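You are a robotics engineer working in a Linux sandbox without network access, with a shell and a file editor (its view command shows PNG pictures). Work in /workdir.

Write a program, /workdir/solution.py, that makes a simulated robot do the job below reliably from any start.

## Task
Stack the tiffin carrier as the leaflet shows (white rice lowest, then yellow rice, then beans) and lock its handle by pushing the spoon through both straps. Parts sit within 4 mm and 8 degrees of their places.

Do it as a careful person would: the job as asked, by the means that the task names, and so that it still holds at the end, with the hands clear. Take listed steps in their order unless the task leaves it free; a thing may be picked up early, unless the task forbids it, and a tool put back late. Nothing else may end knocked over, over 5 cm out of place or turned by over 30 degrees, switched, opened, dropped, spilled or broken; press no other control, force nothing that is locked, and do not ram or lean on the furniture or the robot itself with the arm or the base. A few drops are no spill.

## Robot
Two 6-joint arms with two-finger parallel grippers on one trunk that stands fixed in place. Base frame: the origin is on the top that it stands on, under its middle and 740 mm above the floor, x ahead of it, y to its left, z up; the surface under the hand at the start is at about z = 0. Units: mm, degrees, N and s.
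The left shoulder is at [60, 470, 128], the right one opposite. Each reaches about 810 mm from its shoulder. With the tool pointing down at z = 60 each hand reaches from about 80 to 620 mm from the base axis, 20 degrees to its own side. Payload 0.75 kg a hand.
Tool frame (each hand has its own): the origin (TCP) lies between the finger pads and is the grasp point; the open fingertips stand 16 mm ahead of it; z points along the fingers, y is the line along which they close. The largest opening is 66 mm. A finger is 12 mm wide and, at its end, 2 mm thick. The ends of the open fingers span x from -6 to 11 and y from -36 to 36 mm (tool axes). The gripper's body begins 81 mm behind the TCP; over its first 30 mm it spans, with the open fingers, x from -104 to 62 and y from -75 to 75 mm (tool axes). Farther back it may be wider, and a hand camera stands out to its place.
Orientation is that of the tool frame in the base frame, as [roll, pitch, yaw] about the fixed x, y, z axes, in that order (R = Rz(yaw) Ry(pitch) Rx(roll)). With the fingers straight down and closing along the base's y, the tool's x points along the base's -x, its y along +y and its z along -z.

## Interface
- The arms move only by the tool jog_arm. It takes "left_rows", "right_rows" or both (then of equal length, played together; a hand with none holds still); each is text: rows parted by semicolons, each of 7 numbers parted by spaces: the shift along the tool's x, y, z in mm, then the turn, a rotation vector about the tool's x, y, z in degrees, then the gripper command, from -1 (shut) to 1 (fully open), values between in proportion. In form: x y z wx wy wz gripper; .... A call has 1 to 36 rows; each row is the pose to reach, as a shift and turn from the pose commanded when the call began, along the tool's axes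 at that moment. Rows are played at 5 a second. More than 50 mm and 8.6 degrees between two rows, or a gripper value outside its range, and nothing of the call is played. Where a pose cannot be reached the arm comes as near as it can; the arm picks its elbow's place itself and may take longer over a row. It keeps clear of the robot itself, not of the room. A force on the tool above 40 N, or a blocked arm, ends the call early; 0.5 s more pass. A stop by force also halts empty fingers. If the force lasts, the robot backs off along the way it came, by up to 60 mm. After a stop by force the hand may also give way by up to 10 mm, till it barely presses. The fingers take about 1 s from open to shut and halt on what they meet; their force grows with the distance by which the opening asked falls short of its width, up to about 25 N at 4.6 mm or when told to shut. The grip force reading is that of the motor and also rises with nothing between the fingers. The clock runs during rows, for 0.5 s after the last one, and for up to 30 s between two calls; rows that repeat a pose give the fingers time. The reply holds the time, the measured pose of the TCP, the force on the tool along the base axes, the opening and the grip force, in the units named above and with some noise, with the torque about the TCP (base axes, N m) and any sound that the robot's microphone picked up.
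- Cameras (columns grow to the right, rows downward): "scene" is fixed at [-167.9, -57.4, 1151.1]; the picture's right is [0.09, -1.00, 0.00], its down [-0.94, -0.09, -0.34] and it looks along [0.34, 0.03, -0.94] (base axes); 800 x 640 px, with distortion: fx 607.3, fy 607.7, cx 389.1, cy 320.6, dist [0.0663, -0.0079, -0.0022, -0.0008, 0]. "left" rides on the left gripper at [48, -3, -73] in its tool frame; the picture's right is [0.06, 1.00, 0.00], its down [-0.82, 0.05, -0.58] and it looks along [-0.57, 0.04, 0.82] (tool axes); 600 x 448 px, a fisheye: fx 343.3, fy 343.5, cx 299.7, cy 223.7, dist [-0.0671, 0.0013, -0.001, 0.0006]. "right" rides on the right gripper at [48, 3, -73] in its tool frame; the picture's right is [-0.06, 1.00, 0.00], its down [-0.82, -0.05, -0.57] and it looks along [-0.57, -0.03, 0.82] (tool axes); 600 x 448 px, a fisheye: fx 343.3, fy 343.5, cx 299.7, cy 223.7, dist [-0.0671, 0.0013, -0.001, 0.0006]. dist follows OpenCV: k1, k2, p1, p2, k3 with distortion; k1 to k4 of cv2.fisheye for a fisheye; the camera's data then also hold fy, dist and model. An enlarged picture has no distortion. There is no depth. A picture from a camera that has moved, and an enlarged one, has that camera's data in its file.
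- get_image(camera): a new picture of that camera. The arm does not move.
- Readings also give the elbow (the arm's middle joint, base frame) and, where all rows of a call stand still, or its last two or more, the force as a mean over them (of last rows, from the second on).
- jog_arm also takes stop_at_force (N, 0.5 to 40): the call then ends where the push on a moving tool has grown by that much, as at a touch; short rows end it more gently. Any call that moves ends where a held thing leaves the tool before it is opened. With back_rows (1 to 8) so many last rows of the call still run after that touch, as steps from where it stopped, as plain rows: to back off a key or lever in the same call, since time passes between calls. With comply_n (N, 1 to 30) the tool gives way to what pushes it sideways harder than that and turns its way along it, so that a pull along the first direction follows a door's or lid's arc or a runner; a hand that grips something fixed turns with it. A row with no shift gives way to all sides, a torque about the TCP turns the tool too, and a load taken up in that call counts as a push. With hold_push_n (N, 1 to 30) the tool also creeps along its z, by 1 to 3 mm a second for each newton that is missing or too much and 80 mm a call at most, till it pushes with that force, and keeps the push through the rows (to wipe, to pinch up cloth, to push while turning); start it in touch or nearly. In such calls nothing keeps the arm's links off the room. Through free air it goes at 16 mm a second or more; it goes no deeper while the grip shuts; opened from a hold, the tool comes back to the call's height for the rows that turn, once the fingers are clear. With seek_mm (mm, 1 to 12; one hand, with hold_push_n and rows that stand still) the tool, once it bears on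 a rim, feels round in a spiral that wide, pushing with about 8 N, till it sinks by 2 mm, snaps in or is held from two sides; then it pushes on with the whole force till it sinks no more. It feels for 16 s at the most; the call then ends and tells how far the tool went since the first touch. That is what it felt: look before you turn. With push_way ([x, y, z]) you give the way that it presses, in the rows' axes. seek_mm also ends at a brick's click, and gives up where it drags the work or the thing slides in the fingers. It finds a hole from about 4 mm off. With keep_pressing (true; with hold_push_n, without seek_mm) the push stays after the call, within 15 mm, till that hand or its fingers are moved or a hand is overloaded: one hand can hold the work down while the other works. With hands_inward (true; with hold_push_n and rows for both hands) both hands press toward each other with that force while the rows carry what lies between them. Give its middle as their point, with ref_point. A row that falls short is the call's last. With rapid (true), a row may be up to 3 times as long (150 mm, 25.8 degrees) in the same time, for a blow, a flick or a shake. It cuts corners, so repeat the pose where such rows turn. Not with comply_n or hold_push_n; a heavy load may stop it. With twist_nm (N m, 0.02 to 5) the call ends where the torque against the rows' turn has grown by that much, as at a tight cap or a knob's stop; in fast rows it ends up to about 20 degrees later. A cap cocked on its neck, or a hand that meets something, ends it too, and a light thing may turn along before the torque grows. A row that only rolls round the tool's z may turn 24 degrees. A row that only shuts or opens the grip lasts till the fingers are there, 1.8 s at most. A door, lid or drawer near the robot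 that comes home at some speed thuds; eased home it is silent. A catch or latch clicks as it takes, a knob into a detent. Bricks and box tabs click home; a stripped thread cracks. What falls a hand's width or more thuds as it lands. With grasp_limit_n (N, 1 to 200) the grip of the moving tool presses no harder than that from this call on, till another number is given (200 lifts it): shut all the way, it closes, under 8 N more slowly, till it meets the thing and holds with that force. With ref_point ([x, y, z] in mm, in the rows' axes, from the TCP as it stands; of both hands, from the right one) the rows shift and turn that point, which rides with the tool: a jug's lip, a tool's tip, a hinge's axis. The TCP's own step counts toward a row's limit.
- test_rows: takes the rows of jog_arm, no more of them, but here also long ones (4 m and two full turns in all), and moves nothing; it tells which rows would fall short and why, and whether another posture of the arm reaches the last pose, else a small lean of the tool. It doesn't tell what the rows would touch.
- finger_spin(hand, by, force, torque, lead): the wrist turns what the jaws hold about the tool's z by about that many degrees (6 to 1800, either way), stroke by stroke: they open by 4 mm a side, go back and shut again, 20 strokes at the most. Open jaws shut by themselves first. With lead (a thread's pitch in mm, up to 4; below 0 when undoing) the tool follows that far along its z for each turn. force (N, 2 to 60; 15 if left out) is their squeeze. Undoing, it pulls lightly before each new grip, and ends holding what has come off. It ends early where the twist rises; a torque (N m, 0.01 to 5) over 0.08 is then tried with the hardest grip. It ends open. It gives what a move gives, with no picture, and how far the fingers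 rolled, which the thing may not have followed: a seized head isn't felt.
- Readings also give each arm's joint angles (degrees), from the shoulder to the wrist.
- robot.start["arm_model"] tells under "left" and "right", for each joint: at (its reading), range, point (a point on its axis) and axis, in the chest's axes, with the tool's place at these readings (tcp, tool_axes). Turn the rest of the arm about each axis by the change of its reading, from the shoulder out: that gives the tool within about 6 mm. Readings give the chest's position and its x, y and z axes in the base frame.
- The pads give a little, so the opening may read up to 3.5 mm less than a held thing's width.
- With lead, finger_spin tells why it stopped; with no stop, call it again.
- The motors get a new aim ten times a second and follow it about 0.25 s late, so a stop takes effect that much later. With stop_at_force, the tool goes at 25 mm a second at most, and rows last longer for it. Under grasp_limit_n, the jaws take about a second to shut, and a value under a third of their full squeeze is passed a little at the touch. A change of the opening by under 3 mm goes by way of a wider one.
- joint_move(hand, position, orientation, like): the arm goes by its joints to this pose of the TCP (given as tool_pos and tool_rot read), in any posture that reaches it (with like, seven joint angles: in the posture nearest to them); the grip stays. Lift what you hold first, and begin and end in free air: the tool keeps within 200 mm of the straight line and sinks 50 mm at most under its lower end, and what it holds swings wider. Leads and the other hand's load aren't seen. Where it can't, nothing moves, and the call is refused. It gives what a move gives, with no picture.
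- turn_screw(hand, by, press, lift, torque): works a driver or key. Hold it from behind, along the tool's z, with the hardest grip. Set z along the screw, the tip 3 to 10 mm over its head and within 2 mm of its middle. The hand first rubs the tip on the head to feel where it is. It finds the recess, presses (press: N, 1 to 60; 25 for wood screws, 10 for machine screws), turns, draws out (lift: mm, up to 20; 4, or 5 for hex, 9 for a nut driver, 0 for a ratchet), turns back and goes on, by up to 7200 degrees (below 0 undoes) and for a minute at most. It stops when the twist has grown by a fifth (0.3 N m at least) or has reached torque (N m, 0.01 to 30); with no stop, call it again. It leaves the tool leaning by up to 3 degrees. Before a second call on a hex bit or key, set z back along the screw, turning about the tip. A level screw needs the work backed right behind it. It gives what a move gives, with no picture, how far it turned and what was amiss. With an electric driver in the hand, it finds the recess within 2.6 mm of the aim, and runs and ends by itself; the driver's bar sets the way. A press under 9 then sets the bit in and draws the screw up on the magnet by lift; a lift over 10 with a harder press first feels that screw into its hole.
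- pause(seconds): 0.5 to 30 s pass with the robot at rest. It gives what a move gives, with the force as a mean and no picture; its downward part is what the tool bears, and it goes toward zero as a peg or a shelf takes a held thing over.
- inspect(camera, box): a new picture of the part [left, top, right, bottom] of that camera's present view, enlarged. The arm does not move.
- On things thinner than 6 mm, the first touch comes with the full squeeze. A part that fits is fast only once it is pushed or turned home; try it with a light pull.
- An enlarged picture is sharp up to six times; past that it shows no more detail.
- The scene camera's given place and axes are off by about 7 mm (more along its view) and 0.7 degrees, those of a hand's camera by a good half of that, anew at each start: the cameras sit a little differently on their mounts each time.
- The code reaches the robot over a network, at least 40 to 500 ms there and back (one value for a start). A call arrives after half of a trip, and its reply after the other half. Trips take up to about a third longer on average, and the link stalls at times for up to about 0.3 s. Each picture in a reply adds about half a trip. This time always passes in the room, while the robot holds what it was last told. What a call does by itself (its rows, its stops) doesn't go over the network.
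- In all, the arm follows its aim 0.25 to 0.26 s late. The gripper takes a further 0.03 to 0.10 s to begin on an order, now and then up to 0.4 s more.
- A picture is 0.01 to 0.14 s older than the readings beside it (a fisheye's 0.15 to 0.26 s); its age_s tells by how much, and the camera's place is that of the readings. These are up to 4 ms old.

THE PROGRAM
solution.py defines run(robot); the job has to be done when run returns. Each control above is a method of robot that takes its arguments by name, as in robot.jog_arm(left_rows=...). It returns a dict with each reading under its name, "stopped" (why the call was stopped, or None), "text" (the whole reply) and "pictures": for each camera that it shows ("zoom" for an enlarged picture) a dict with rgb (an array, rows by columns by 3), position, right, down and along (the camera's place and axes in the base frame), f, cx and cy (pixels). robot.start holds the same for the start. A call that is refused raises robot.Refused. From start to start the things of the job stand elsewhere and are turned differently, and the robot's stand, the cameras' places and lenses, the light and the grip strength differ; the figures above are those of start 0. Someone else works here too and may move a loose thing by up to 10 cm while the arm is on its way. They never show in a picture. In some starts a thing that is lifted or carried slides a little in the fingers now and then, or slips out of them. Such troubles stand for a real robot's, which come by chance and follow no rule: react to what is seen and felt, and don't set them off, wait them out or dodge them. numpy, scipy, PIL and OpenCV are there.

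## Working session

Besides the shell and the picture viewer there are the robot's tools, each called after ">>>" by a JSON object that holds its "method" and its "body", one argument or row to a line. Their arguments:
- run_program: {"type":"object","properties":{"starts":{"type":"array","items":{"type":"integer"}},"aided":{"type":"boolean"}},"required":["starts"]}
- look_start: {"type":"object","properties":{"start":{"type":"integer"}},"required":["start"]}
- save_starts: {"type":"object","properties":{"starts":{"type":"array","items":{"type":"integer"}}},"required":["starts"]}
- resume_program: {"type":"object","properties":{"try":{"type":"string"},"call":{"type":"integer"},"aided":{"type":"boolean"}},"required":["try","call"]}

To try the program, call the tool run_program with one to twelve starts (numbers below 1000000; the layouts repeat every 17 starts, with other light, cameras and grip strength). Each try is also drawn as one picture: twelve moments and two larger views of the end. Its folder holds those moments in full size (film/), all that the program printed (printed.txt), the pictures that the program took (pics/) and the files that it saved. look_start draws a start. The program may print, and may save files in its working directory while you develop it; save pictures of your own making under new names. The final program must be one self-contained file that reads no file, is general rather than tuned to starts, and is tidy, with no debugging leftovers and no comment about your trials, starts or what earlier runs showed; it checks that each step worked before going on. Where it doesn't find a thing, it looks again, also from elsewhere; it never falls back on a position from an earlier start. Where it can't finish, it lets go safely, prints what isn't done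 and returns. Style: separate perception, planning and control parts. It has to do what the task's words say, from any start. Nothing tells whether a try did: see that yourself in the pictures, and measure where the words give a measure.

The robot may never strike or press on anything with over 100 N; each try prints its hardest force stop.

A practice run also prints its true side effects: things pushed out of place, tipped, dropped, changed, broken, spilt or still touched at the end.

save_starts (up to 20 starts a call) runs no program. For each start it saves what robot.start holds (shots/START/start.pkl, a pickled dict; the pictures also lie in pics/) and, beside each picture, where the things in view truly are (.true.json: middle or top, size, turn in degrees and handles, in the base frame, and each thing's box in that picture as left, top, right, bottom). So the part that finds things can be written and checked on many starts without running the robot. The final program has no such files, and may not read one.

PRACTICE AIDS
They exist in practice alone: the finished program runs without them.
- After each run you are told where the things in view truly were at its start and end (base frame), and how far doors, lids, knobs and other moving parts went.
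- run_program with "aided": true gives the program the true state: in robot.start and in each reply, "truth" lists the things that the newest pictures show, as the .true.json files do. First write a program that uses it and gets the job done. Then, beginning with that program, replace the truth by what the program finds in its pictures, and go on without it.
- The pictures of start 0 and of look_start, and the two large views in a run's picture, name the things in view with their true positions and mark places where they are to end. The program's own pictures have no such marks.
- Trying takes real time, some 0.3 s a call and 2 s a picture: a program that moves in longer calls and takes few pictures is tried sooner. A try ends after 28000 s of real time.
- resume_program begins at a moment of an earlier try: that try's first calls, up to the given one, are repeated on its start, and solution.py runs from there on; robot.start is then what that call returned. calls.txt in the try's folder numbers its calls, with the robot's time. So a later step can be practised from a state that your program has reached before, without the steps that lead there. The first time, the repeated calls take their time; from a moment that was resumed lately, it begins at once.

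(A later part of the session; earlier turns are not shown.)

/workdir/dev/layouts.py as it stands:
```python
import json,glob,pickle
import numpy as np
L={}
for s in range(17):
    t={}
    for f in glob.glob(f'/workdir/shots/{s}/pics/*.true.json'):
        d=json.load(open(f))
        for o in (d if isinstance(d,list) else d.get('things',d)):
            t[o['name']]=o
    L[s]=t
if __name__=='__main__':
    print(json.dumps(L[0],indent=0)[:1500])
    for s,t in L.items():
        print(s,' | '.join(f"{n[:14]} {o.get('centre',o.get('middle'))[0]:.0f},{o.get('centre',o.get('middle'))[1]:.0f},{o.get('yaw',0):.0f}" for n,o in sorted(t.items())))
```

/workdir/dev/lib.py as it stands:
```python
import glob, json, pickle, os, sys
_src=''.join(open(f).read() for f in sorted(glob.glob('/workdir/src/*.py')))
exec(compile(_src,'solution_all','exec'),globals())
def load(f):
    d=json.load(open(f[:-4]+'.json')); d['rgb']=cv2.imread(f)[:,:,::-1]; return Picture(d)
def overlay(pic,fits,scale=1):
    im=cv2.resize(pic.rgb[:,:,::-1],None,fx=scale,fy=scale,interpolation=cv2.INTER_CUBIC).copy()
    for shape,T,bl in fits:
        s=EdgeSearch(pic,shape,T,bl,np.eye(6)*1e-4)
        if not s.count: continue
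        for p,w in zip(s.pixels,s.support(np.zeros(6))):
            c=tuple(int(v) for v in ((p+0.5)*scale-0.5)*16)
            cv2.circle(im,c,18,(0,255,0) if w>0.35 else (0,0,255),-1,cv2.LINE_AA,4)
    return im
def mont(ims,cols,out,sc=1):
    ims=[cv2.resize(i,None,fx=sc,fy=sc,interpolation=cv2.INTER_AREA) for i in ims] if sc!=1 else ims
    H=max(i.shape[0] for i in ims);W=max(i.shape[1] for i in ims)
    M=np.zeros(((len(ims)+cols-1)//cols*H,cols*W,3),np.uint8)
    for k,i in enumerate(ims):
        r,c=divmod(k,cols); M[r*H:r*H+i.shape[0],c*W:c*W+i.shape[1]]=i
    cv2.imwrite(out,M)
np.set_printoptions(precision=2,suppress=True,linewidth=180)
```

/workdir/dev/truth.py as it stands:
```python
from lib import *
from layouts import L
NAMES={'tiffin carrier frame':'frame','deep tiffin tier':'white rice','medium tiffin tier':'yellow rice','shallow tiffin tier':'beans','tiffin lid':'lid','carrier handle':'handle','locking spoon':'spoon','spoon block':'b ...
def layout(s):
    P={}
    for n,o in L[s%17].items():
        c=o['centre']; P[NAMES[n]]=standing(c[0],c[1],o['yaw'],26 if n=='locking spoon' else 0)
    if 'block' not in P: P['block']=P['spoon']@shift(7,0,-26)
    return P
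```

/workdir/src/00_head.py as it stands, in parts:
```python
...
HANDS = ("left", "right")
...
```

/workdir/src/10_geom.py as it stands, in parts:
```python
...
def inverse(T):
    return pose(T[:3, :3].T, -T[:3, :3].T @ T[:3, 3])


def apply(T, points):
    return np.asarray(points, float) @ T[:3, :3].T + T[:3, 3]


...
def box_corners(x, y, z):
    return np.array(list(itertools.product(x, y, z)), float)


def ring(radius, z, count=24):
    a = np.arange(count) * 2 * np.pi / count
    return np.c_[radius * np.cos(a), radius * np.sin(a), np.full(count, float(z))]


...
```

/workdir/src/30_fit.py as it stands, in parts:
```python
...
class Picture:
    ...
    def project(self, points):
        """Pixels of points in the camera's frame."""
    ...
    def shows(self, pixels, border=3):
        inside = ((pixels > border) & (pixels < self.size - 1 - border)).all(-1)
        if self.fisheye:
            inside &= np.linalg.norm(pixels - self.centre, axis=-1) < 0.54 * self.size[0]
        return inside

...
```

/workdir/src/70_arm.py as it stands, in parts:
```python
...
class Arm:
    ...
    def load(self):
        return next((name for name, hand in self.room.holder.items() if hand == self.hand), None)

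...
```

View /workdir/dev/m0.png

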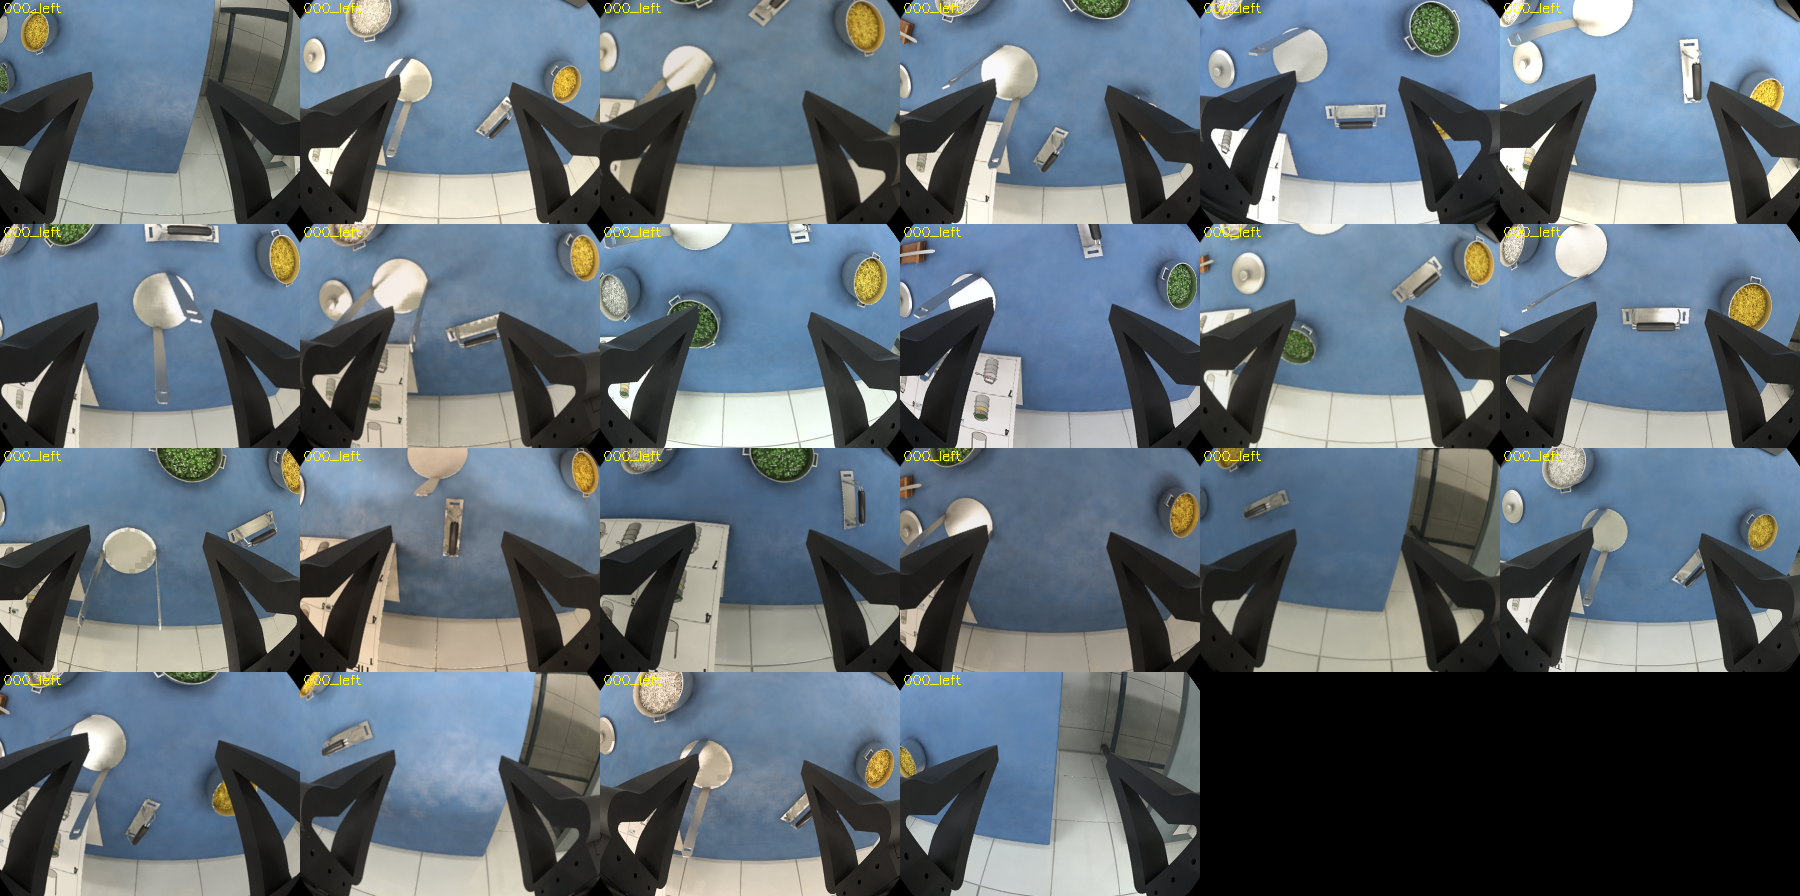

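View /workdir/dev/m1.png

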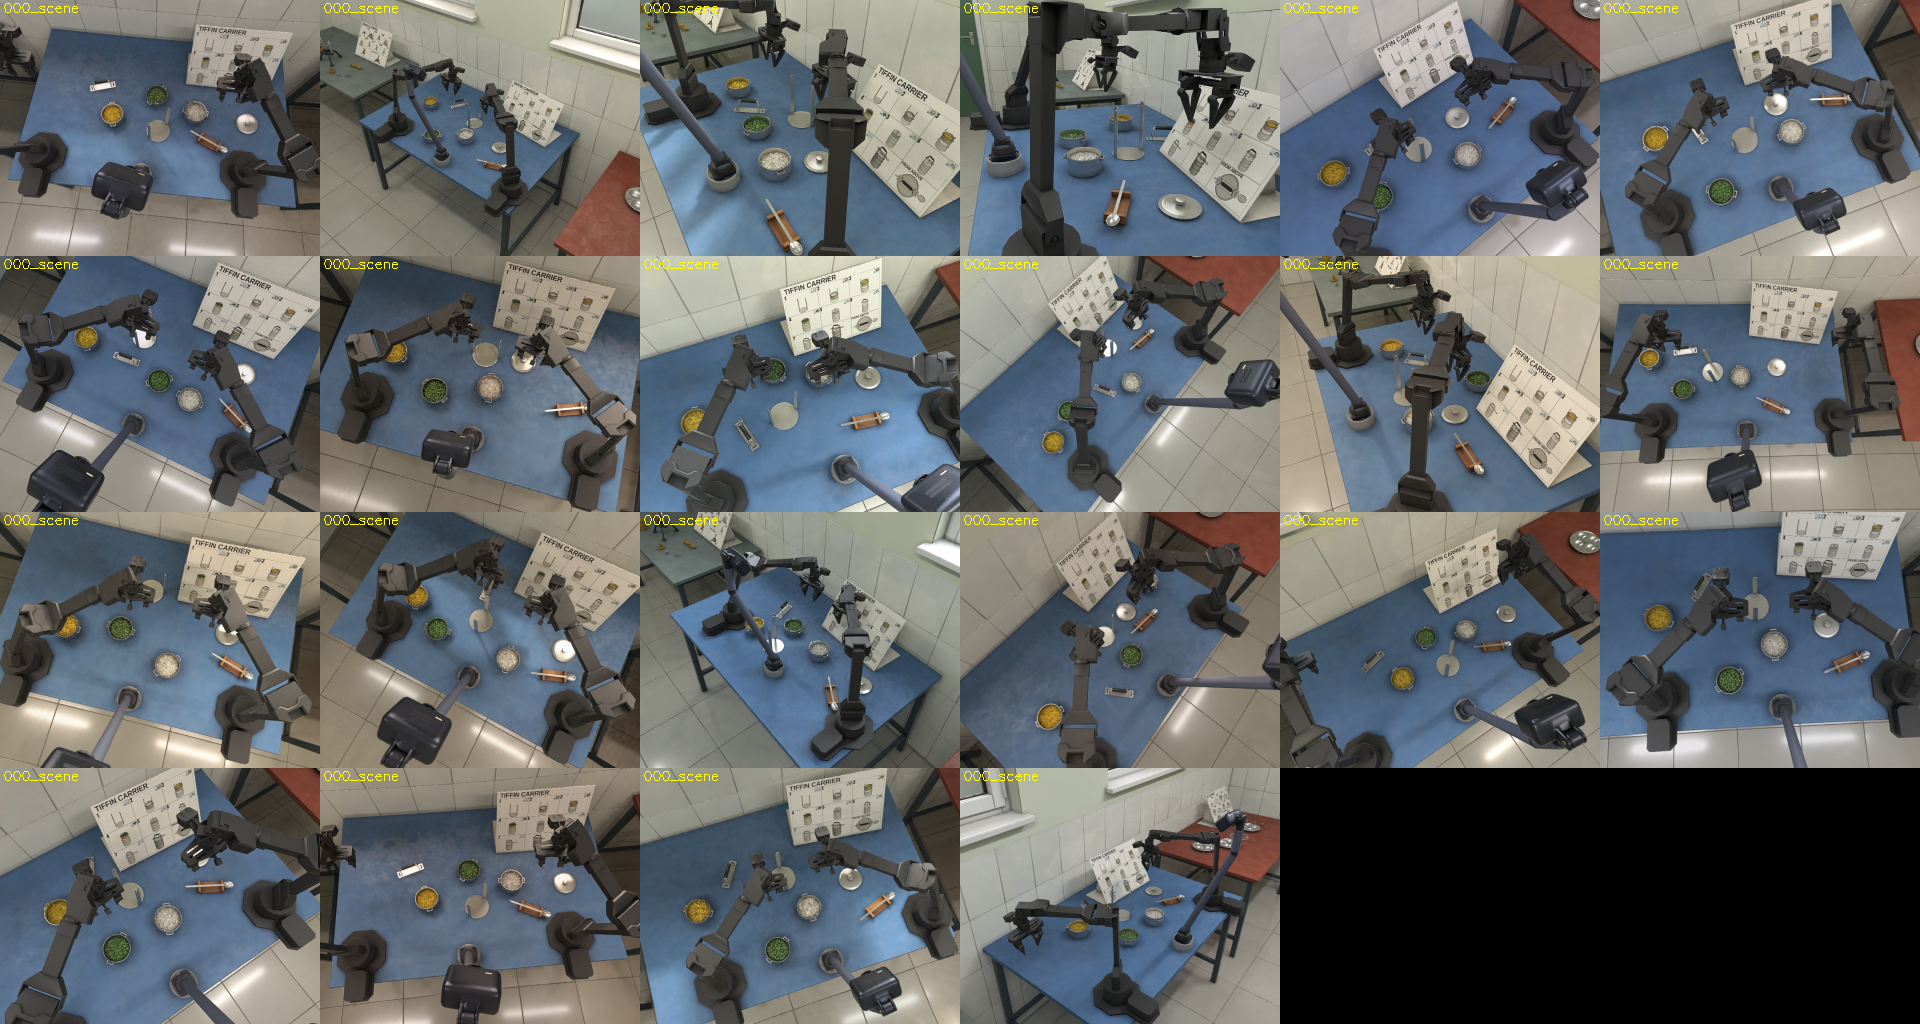

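```bash
cd /workdir/dev && cat > t_col.py <<'E'
from truth import *
S=[0,1,2,3,4,5,6,7,8,9,10,11,12,13,14,15,16,17,18,20,34,35,37]
ims=[]
for s in S:
  for h in HANDS:
    p=load(f'../shots/{s}/pics/000_{h}.png')
    r,g,b=np.log(cv2.GaussianBlur(p.rgb,(0,0),1.2).astype(np.float32)+12).transpose(2,0,1)
    c1,c2,v=b-r,g-(r+b)/2,(r+g+b)/3
    m=c1>0.3
    t1,t2,tv=np.median(c1[m]),np.median(c2[m]),np.median(v[m])
    out=f"{s:2d}{h[0]} table {t1:.2f} {t2:.2f} {tv:.1f} lo {np.percentile(c1[m],2):.2f}"
    P=layout(s)
    for n,pts in (('yellow rice',ring(15,44)),('beans',ring(15,36)),('white rice',ring(15,52)),('block',box_corners((-20,20),(-14,14),(12,))),('lid',ring(28,8)),('frame',ring(20,3))):
        c=apply(inverse(p.given_pose)@P[n],pts); px=p.project(c)
        if p.shows(px).all():
            i=px.astype(int); f=lambda a:np.median(a[i[:,1],i[:,0]])
            if f(v)>3.9 and f(c1)<0.3: out+=f" | {n[:3]} {f(c1):.2f} {f(c2):.2f} {f(v)-tv:.1f}"
    print(out)
E
python3 t_col.py
```

```text
 0l table 0.43 0.02 4.9 lo 0.31 | yel -1.09 0.37 -0.2
 0r table 0.33 0.01 5.0 lo 0.30 | bea -0.36 0.33 -0.4 | whi -0.20 0.02 0.4 | lid -0.17 0.01 0.4 | fra -0.15 0.01 0.4
 1l table 0.36 0.02 5.1 lo 0.31 | yel -1.20 0.40 -0.1 | whi -0.16 0.03 0.4 | lid -0.18 0.04 0.2 | fra -0.09 0.02 0.2
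 1r table 0.36 0.04 5.1 lo 0.31 | lid -0.09 0.04 0.4 | fra -0.01 0.00 0.5
 2l table 0.33 0.04 4.9 lo 0.30 | yel -1.04 0.35 0.0 | fra -0.09 0.02 0.6
 2r table 0.36 0.04 5.0 lo 0.31 | lid -0.13 0.03 0.5 | fra -0.14 0.04 0.4
 3l table 0.41 0.01 5.0 lo 0.34 | yel -0.04 0.01 -1.0 | fra -0.03 0.01 0.6
 3r table 0.35 0.02 5.0 lo 0.31 | lid -0.13 0.02 0.5
 4l table 0.49 0.00 5.0 lo 0.35 | yel 0.04 0.00 -1.0 | bea -0.23 0.42 -0.3 | lid 0.04 0.01 0.1 | fra -0.04 0.01 0.3
 4r table 0.44 0.00 4.9 lo 0.35 | blo -0.08 -0.02 0.1 | lid -0.10 0.02 0.3 | fra -0.09 0.01 0.2
 5l table 0.39 0.02 5.2 lo 0.34 | yel -1.11 0.40 -0.1 | lid -0.11 0.03 0.3
 5r table 0.38 0.02 4.9 lo 0.32 | blo -0.37 0.01 0.1 | lid -0.13 0.03 0.3
 6l table 0.41 0.02 4.9 lo 0.33 | yel -1.13 0.39 0.0 | fra -0.12 0.03 0.3
 6r table 0.43 0.01 5.1 lo 0.35 | blo -0.21 -0.01 0.1 | lid 0.02 0.00 -0.8 | fra -0.01 0.01 0.4
 7l table 0.37 0.02 4.9 lo 0.30 | yel -1.07 0.35 -0.0 | lid -0.20 0.03 0.2 | fra -0.06 -0.00 0.6
 7r table 0.41 0.03 5.0 lo 0.31 | blo -0.31 -0.02 -0.3 | lid -0.13 0.05 0.1 | fra -0.13 0.05 -0.0
 8l table 0.49 0.04 5.0 lo 0.34 | yel -0.88 0.34 0.0 | bea 0.08 0.03 -0.8 | whi -0.04 0.04 0.3
 8r table 0.41 0.03 5.0 lo 0.32 | bea -0.09 0.03 -0.9 | whi -0.13 0.04 0.3 | lid -0.15 0.05 0.2 | fra -0.10 0.03 0.3
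 9l table 0.49 -0.01 5.0 lo 0.35 | bea -0.21 0.37 -0.3 | fra 0.02 0.00 0.6
 9r table 0.42 0.02 5.1 lo 0.34 | blo -0.35 -0.01 -0.1 | lid 0.00 0.00 0.5 | fra -0.11 0.05 0.2
10l table 0.37 0.03 5.0 lo 0.32 | yel -1.03 0.36 -0.1 | bea -0.30 0.35 -0.5 | lid -0.14 0.04 0.2
10r table 0.34 0.02 5.1 lo 0.30 | bea -0.30 0.26 -0.7 | blo 0.08 0.02 0.1 | lid -0.19 0.02 0.2
11l table 0.41 0.01 5.0 lo 0.33 | yel -1.11 0.38 -0.2 | fra -0.03 0.00 0.6
11r table 0.44 0.00 5.0 lo 0.38
12l table 0.39 0.02 4.7 lo 0.32 | bea -0.32 0.40 -0.3 | whi -0.18 0.04 0.4 | lid -0.17 0.05 0.0
12r table 0.41 0.03 4.9 lo 0.32 | whi -0.06 0.03 -0.9 | blo 0.11 0.03 -0.1 | lid -0.16 0.06 0.3
13l table 0.40 0.03 4.9 lo 0.31 | fra -0.17 0.05 0.4
13r table 0.35 0.04 5.1 lo 0.31 | lid -0.21 0.04 0.2 | fra -0.09 0.03 -0.8
14l table 0.31 0.01 5.1 lo 0.30
14r table 0.31 0.02 5.1 lo 0.30 | lid -0.22 0.01 0.1 | fra -0.25 0.01 0.0
15l table 0.47 0.02 4.7 lo 0.37
15r table 0.49 0.01 4.7 lo 0.36 | lid -0.09 0.03 0.3
16l table 0.34 0.00 4.8 lo 0.30 | yel -1.24 0.38 -0.1 | lid -0.18 0.02 0.2 | fra -0.08 0.01 0.6
16r table 0.35 -0.00 4.9 lo 0.30 | whi -0.11 0.00 0.3 | blo 0.05 -0.01 0.0 | lid -0.12 0.01 0.2 | fra 0.01 -0.01 0.4
17l table 0.44 0.02 4.7 lo 0.37
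17r table 0.44 0.02 4.8 lo 0.33 | bea -0.23 0.33 -0.2 | whi -0.11 0.04 0.3 | lid -0.10 0.03 0.4
18l table 0.46 0.03 4.9 lo 0.36 | yel -1.07 0.37 -0.0 | whi -0.08 0.02 0.5 | lid -0.09 0.04 0.4 | fra -0.11 0.05 0.3
18r table 0.48 0.03 5.0 lo 0.37 | lid -0.04 0.02 0.5 | fra -0.07 0.04 0.2
20l table 0.44 0.01 4.9 lo 0.35 | yel -1.13 0.36 -0.3 | fra -0.01 0.01 0.7
20r table 0.42 0.03 5.3 lo 0.33 | yel -0.01 0.03 -0.8 | bea -0.25 0.40 -0.3 | whi -0.02 0.01 0.3 | blo 0.19 0.01 0.1 | lid -0.00 0.01 0.3 | fra 0.00 0.00 0.2
34l table 0.38 0.01 5.1 lo 0.31
34r table 0.37 0.00 5.0 lo 0.30 | bea -0.21 0.18 -0.6 | whi -0.19 0.01 0.4 | lid -0.14 0.01 0.3 | fra -0.14 0.00 0.2
35l table 0.34 0.01 4.9 lo 0.30 | yel -1.07 0.32 0.0 | fra -0.17 0.01 0.3
35r table 0.33 0.00 5.0 lo 0.30 | lid -0.20 0.01 0.3 | fra -0.23 0.02 0.1
37l table 0.51 0.01 5.0 lo 0.40
37r table 0.45 0.01 4.9 lo 0.36 | lid -0.10 0.02 0.2 | fra -0.09 0.03 0.2
```

```bash
cd /workdir/dev && cat > t_col2.py <<'E'
from truth import *
def colours(rgb):
    r,g,b=np.log(cv2.GaussianBlur(rgb,(0,0),1.2).astype(np.float32)+12).transpose(2,0,1)
    blue,green,light=b-r,g-(r+b)/2,(r+g+b)/3
    m=blue>0.15
    blue=blue-np.median(blue[m]); light=light-np.median(light[m])
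    k=np.select([(green>0.15)&(blue<-1.15),green>0.15,blue<-0.85,blue>-0.22,light<-0.65],[1,2,3,0,5],4)
    return k
pal=np.array([(150,90,40),(0,220,255),(0,180,0),(20,80,170),(255,255,255),(0,0,0)],np.uint8)
ims=[]
for s,h in [(0,'right'),(2,'left'),(4,'right'),(5,'right'),(7,'right'),(9,'right'),(14,'right'),(14,'left'),(16,'right'),(20,'right'),(34,'right'),(35,'left')]:
    p=load(f'../shots/{s}/pics/000_{h}.png'); ims+=[p.rgb[:,:,::-1],pal[colours(p.rgb)]]
mont(ims,6,'m0.png',0.55)
E
python3 t_col2.py
```

```text
(no output)
```

View /workdir/dev/m0.png

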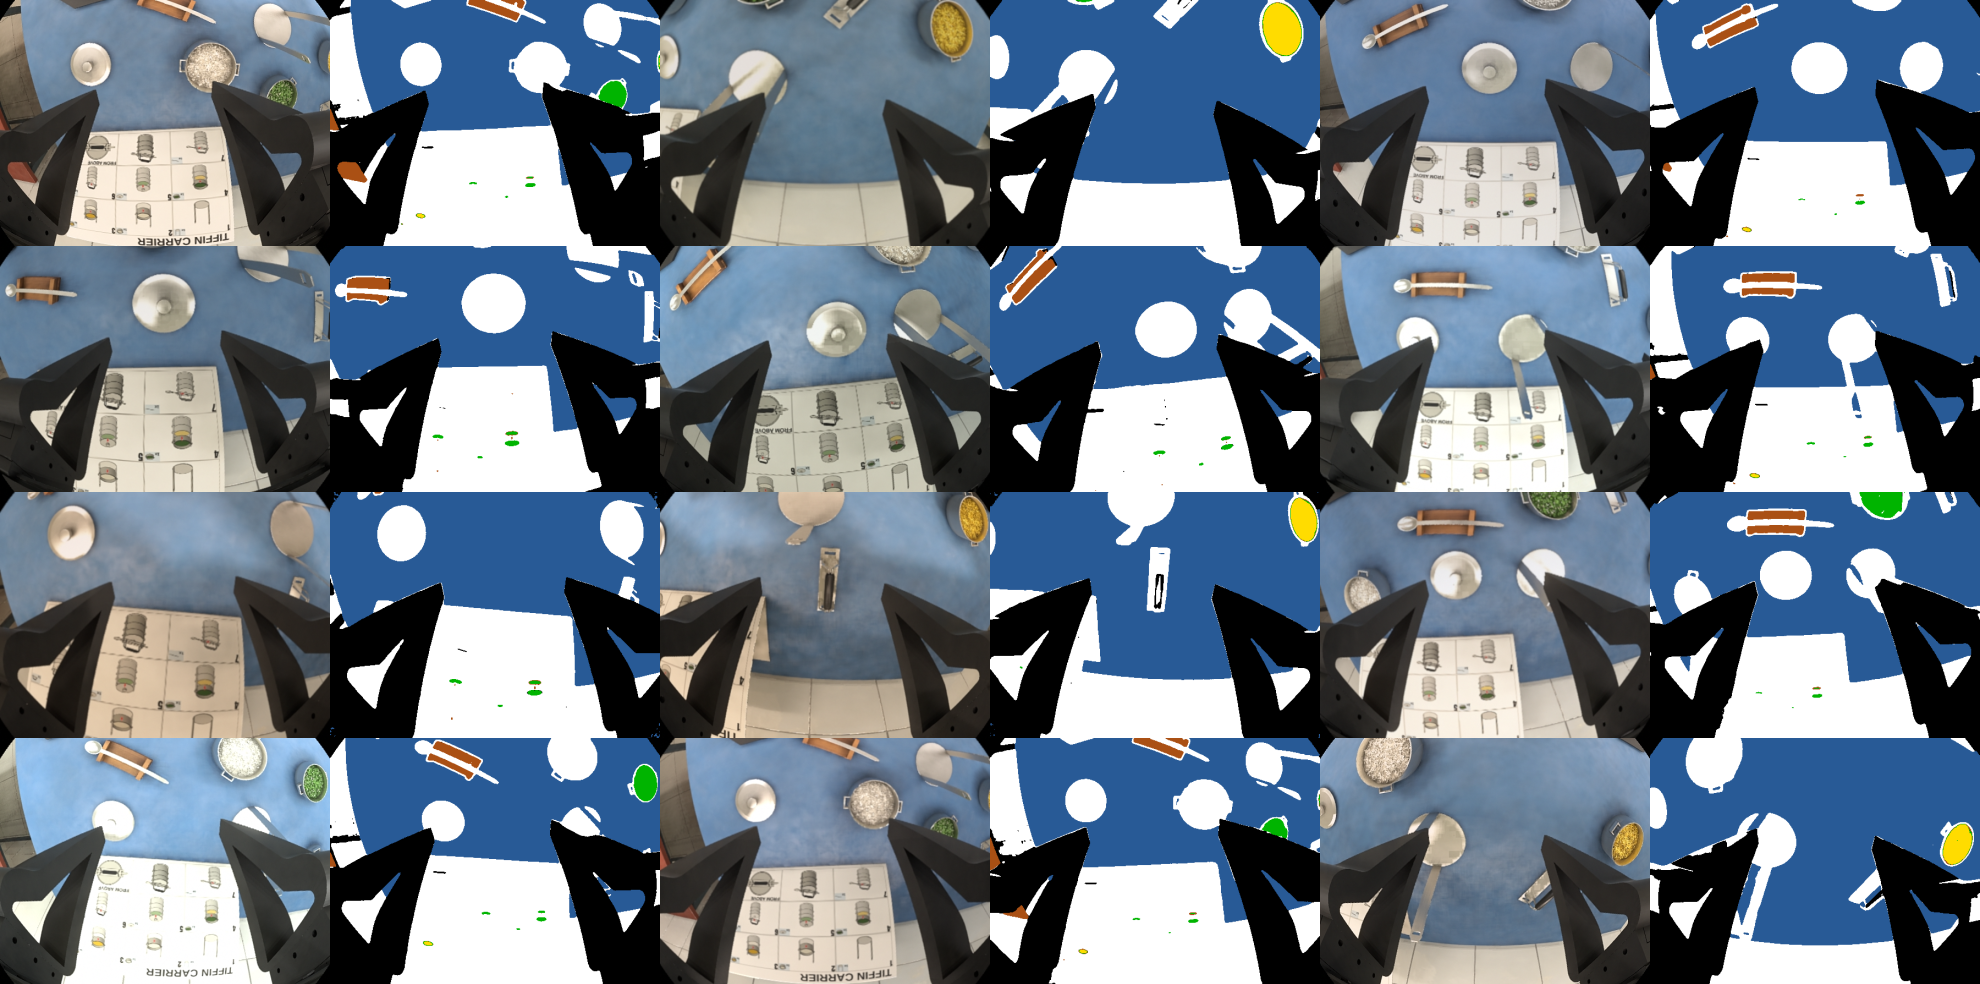

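```bash
cd /workdir/dev && cat > t_leaf.py <<'E'
from truth import *
ims=[]
for s in (5,8,13,6):
    p=load(f'../shots/{s}/pics/000_scene.png'); P=layout(s); im=p.rgb[:,:,::-1].copy()
    T=inverse(p.given_pose)@P['leaflet']
    for pts,c in (([(-210,-96,0),(210,-96,0),(210,37,265),(-210,37,265)],(0,0,255)),([(-210,-96,0),(210,-96,0),(210,96,0),(-210,96,0)],(0,255,0))):
        px=p.project(apply(T,pts)); cv2.polylines(im,[px.round().astype(np.int32)],True,c,1)
    ims.append(im[:400,300:])
mont(ims,4,'m0.png',1)
import json
print([ (o['size'],o['centre']) for s in range(4) for o in [L[s]['leaflet']]])
E
python3 t_leaf.py
```

```text
[([420.0, 193.0, 265.0], [595.0, -393.0, 133.0]), ([420.0, 193.0, 265.0], [625.0, -238.0, 133.0]), ([420.0, 193.0, 265.0], [528.0, -236.0, 133.0]), ([420.0, 193.0, 265.0], [604.0, -248.0, 133.0])]
```

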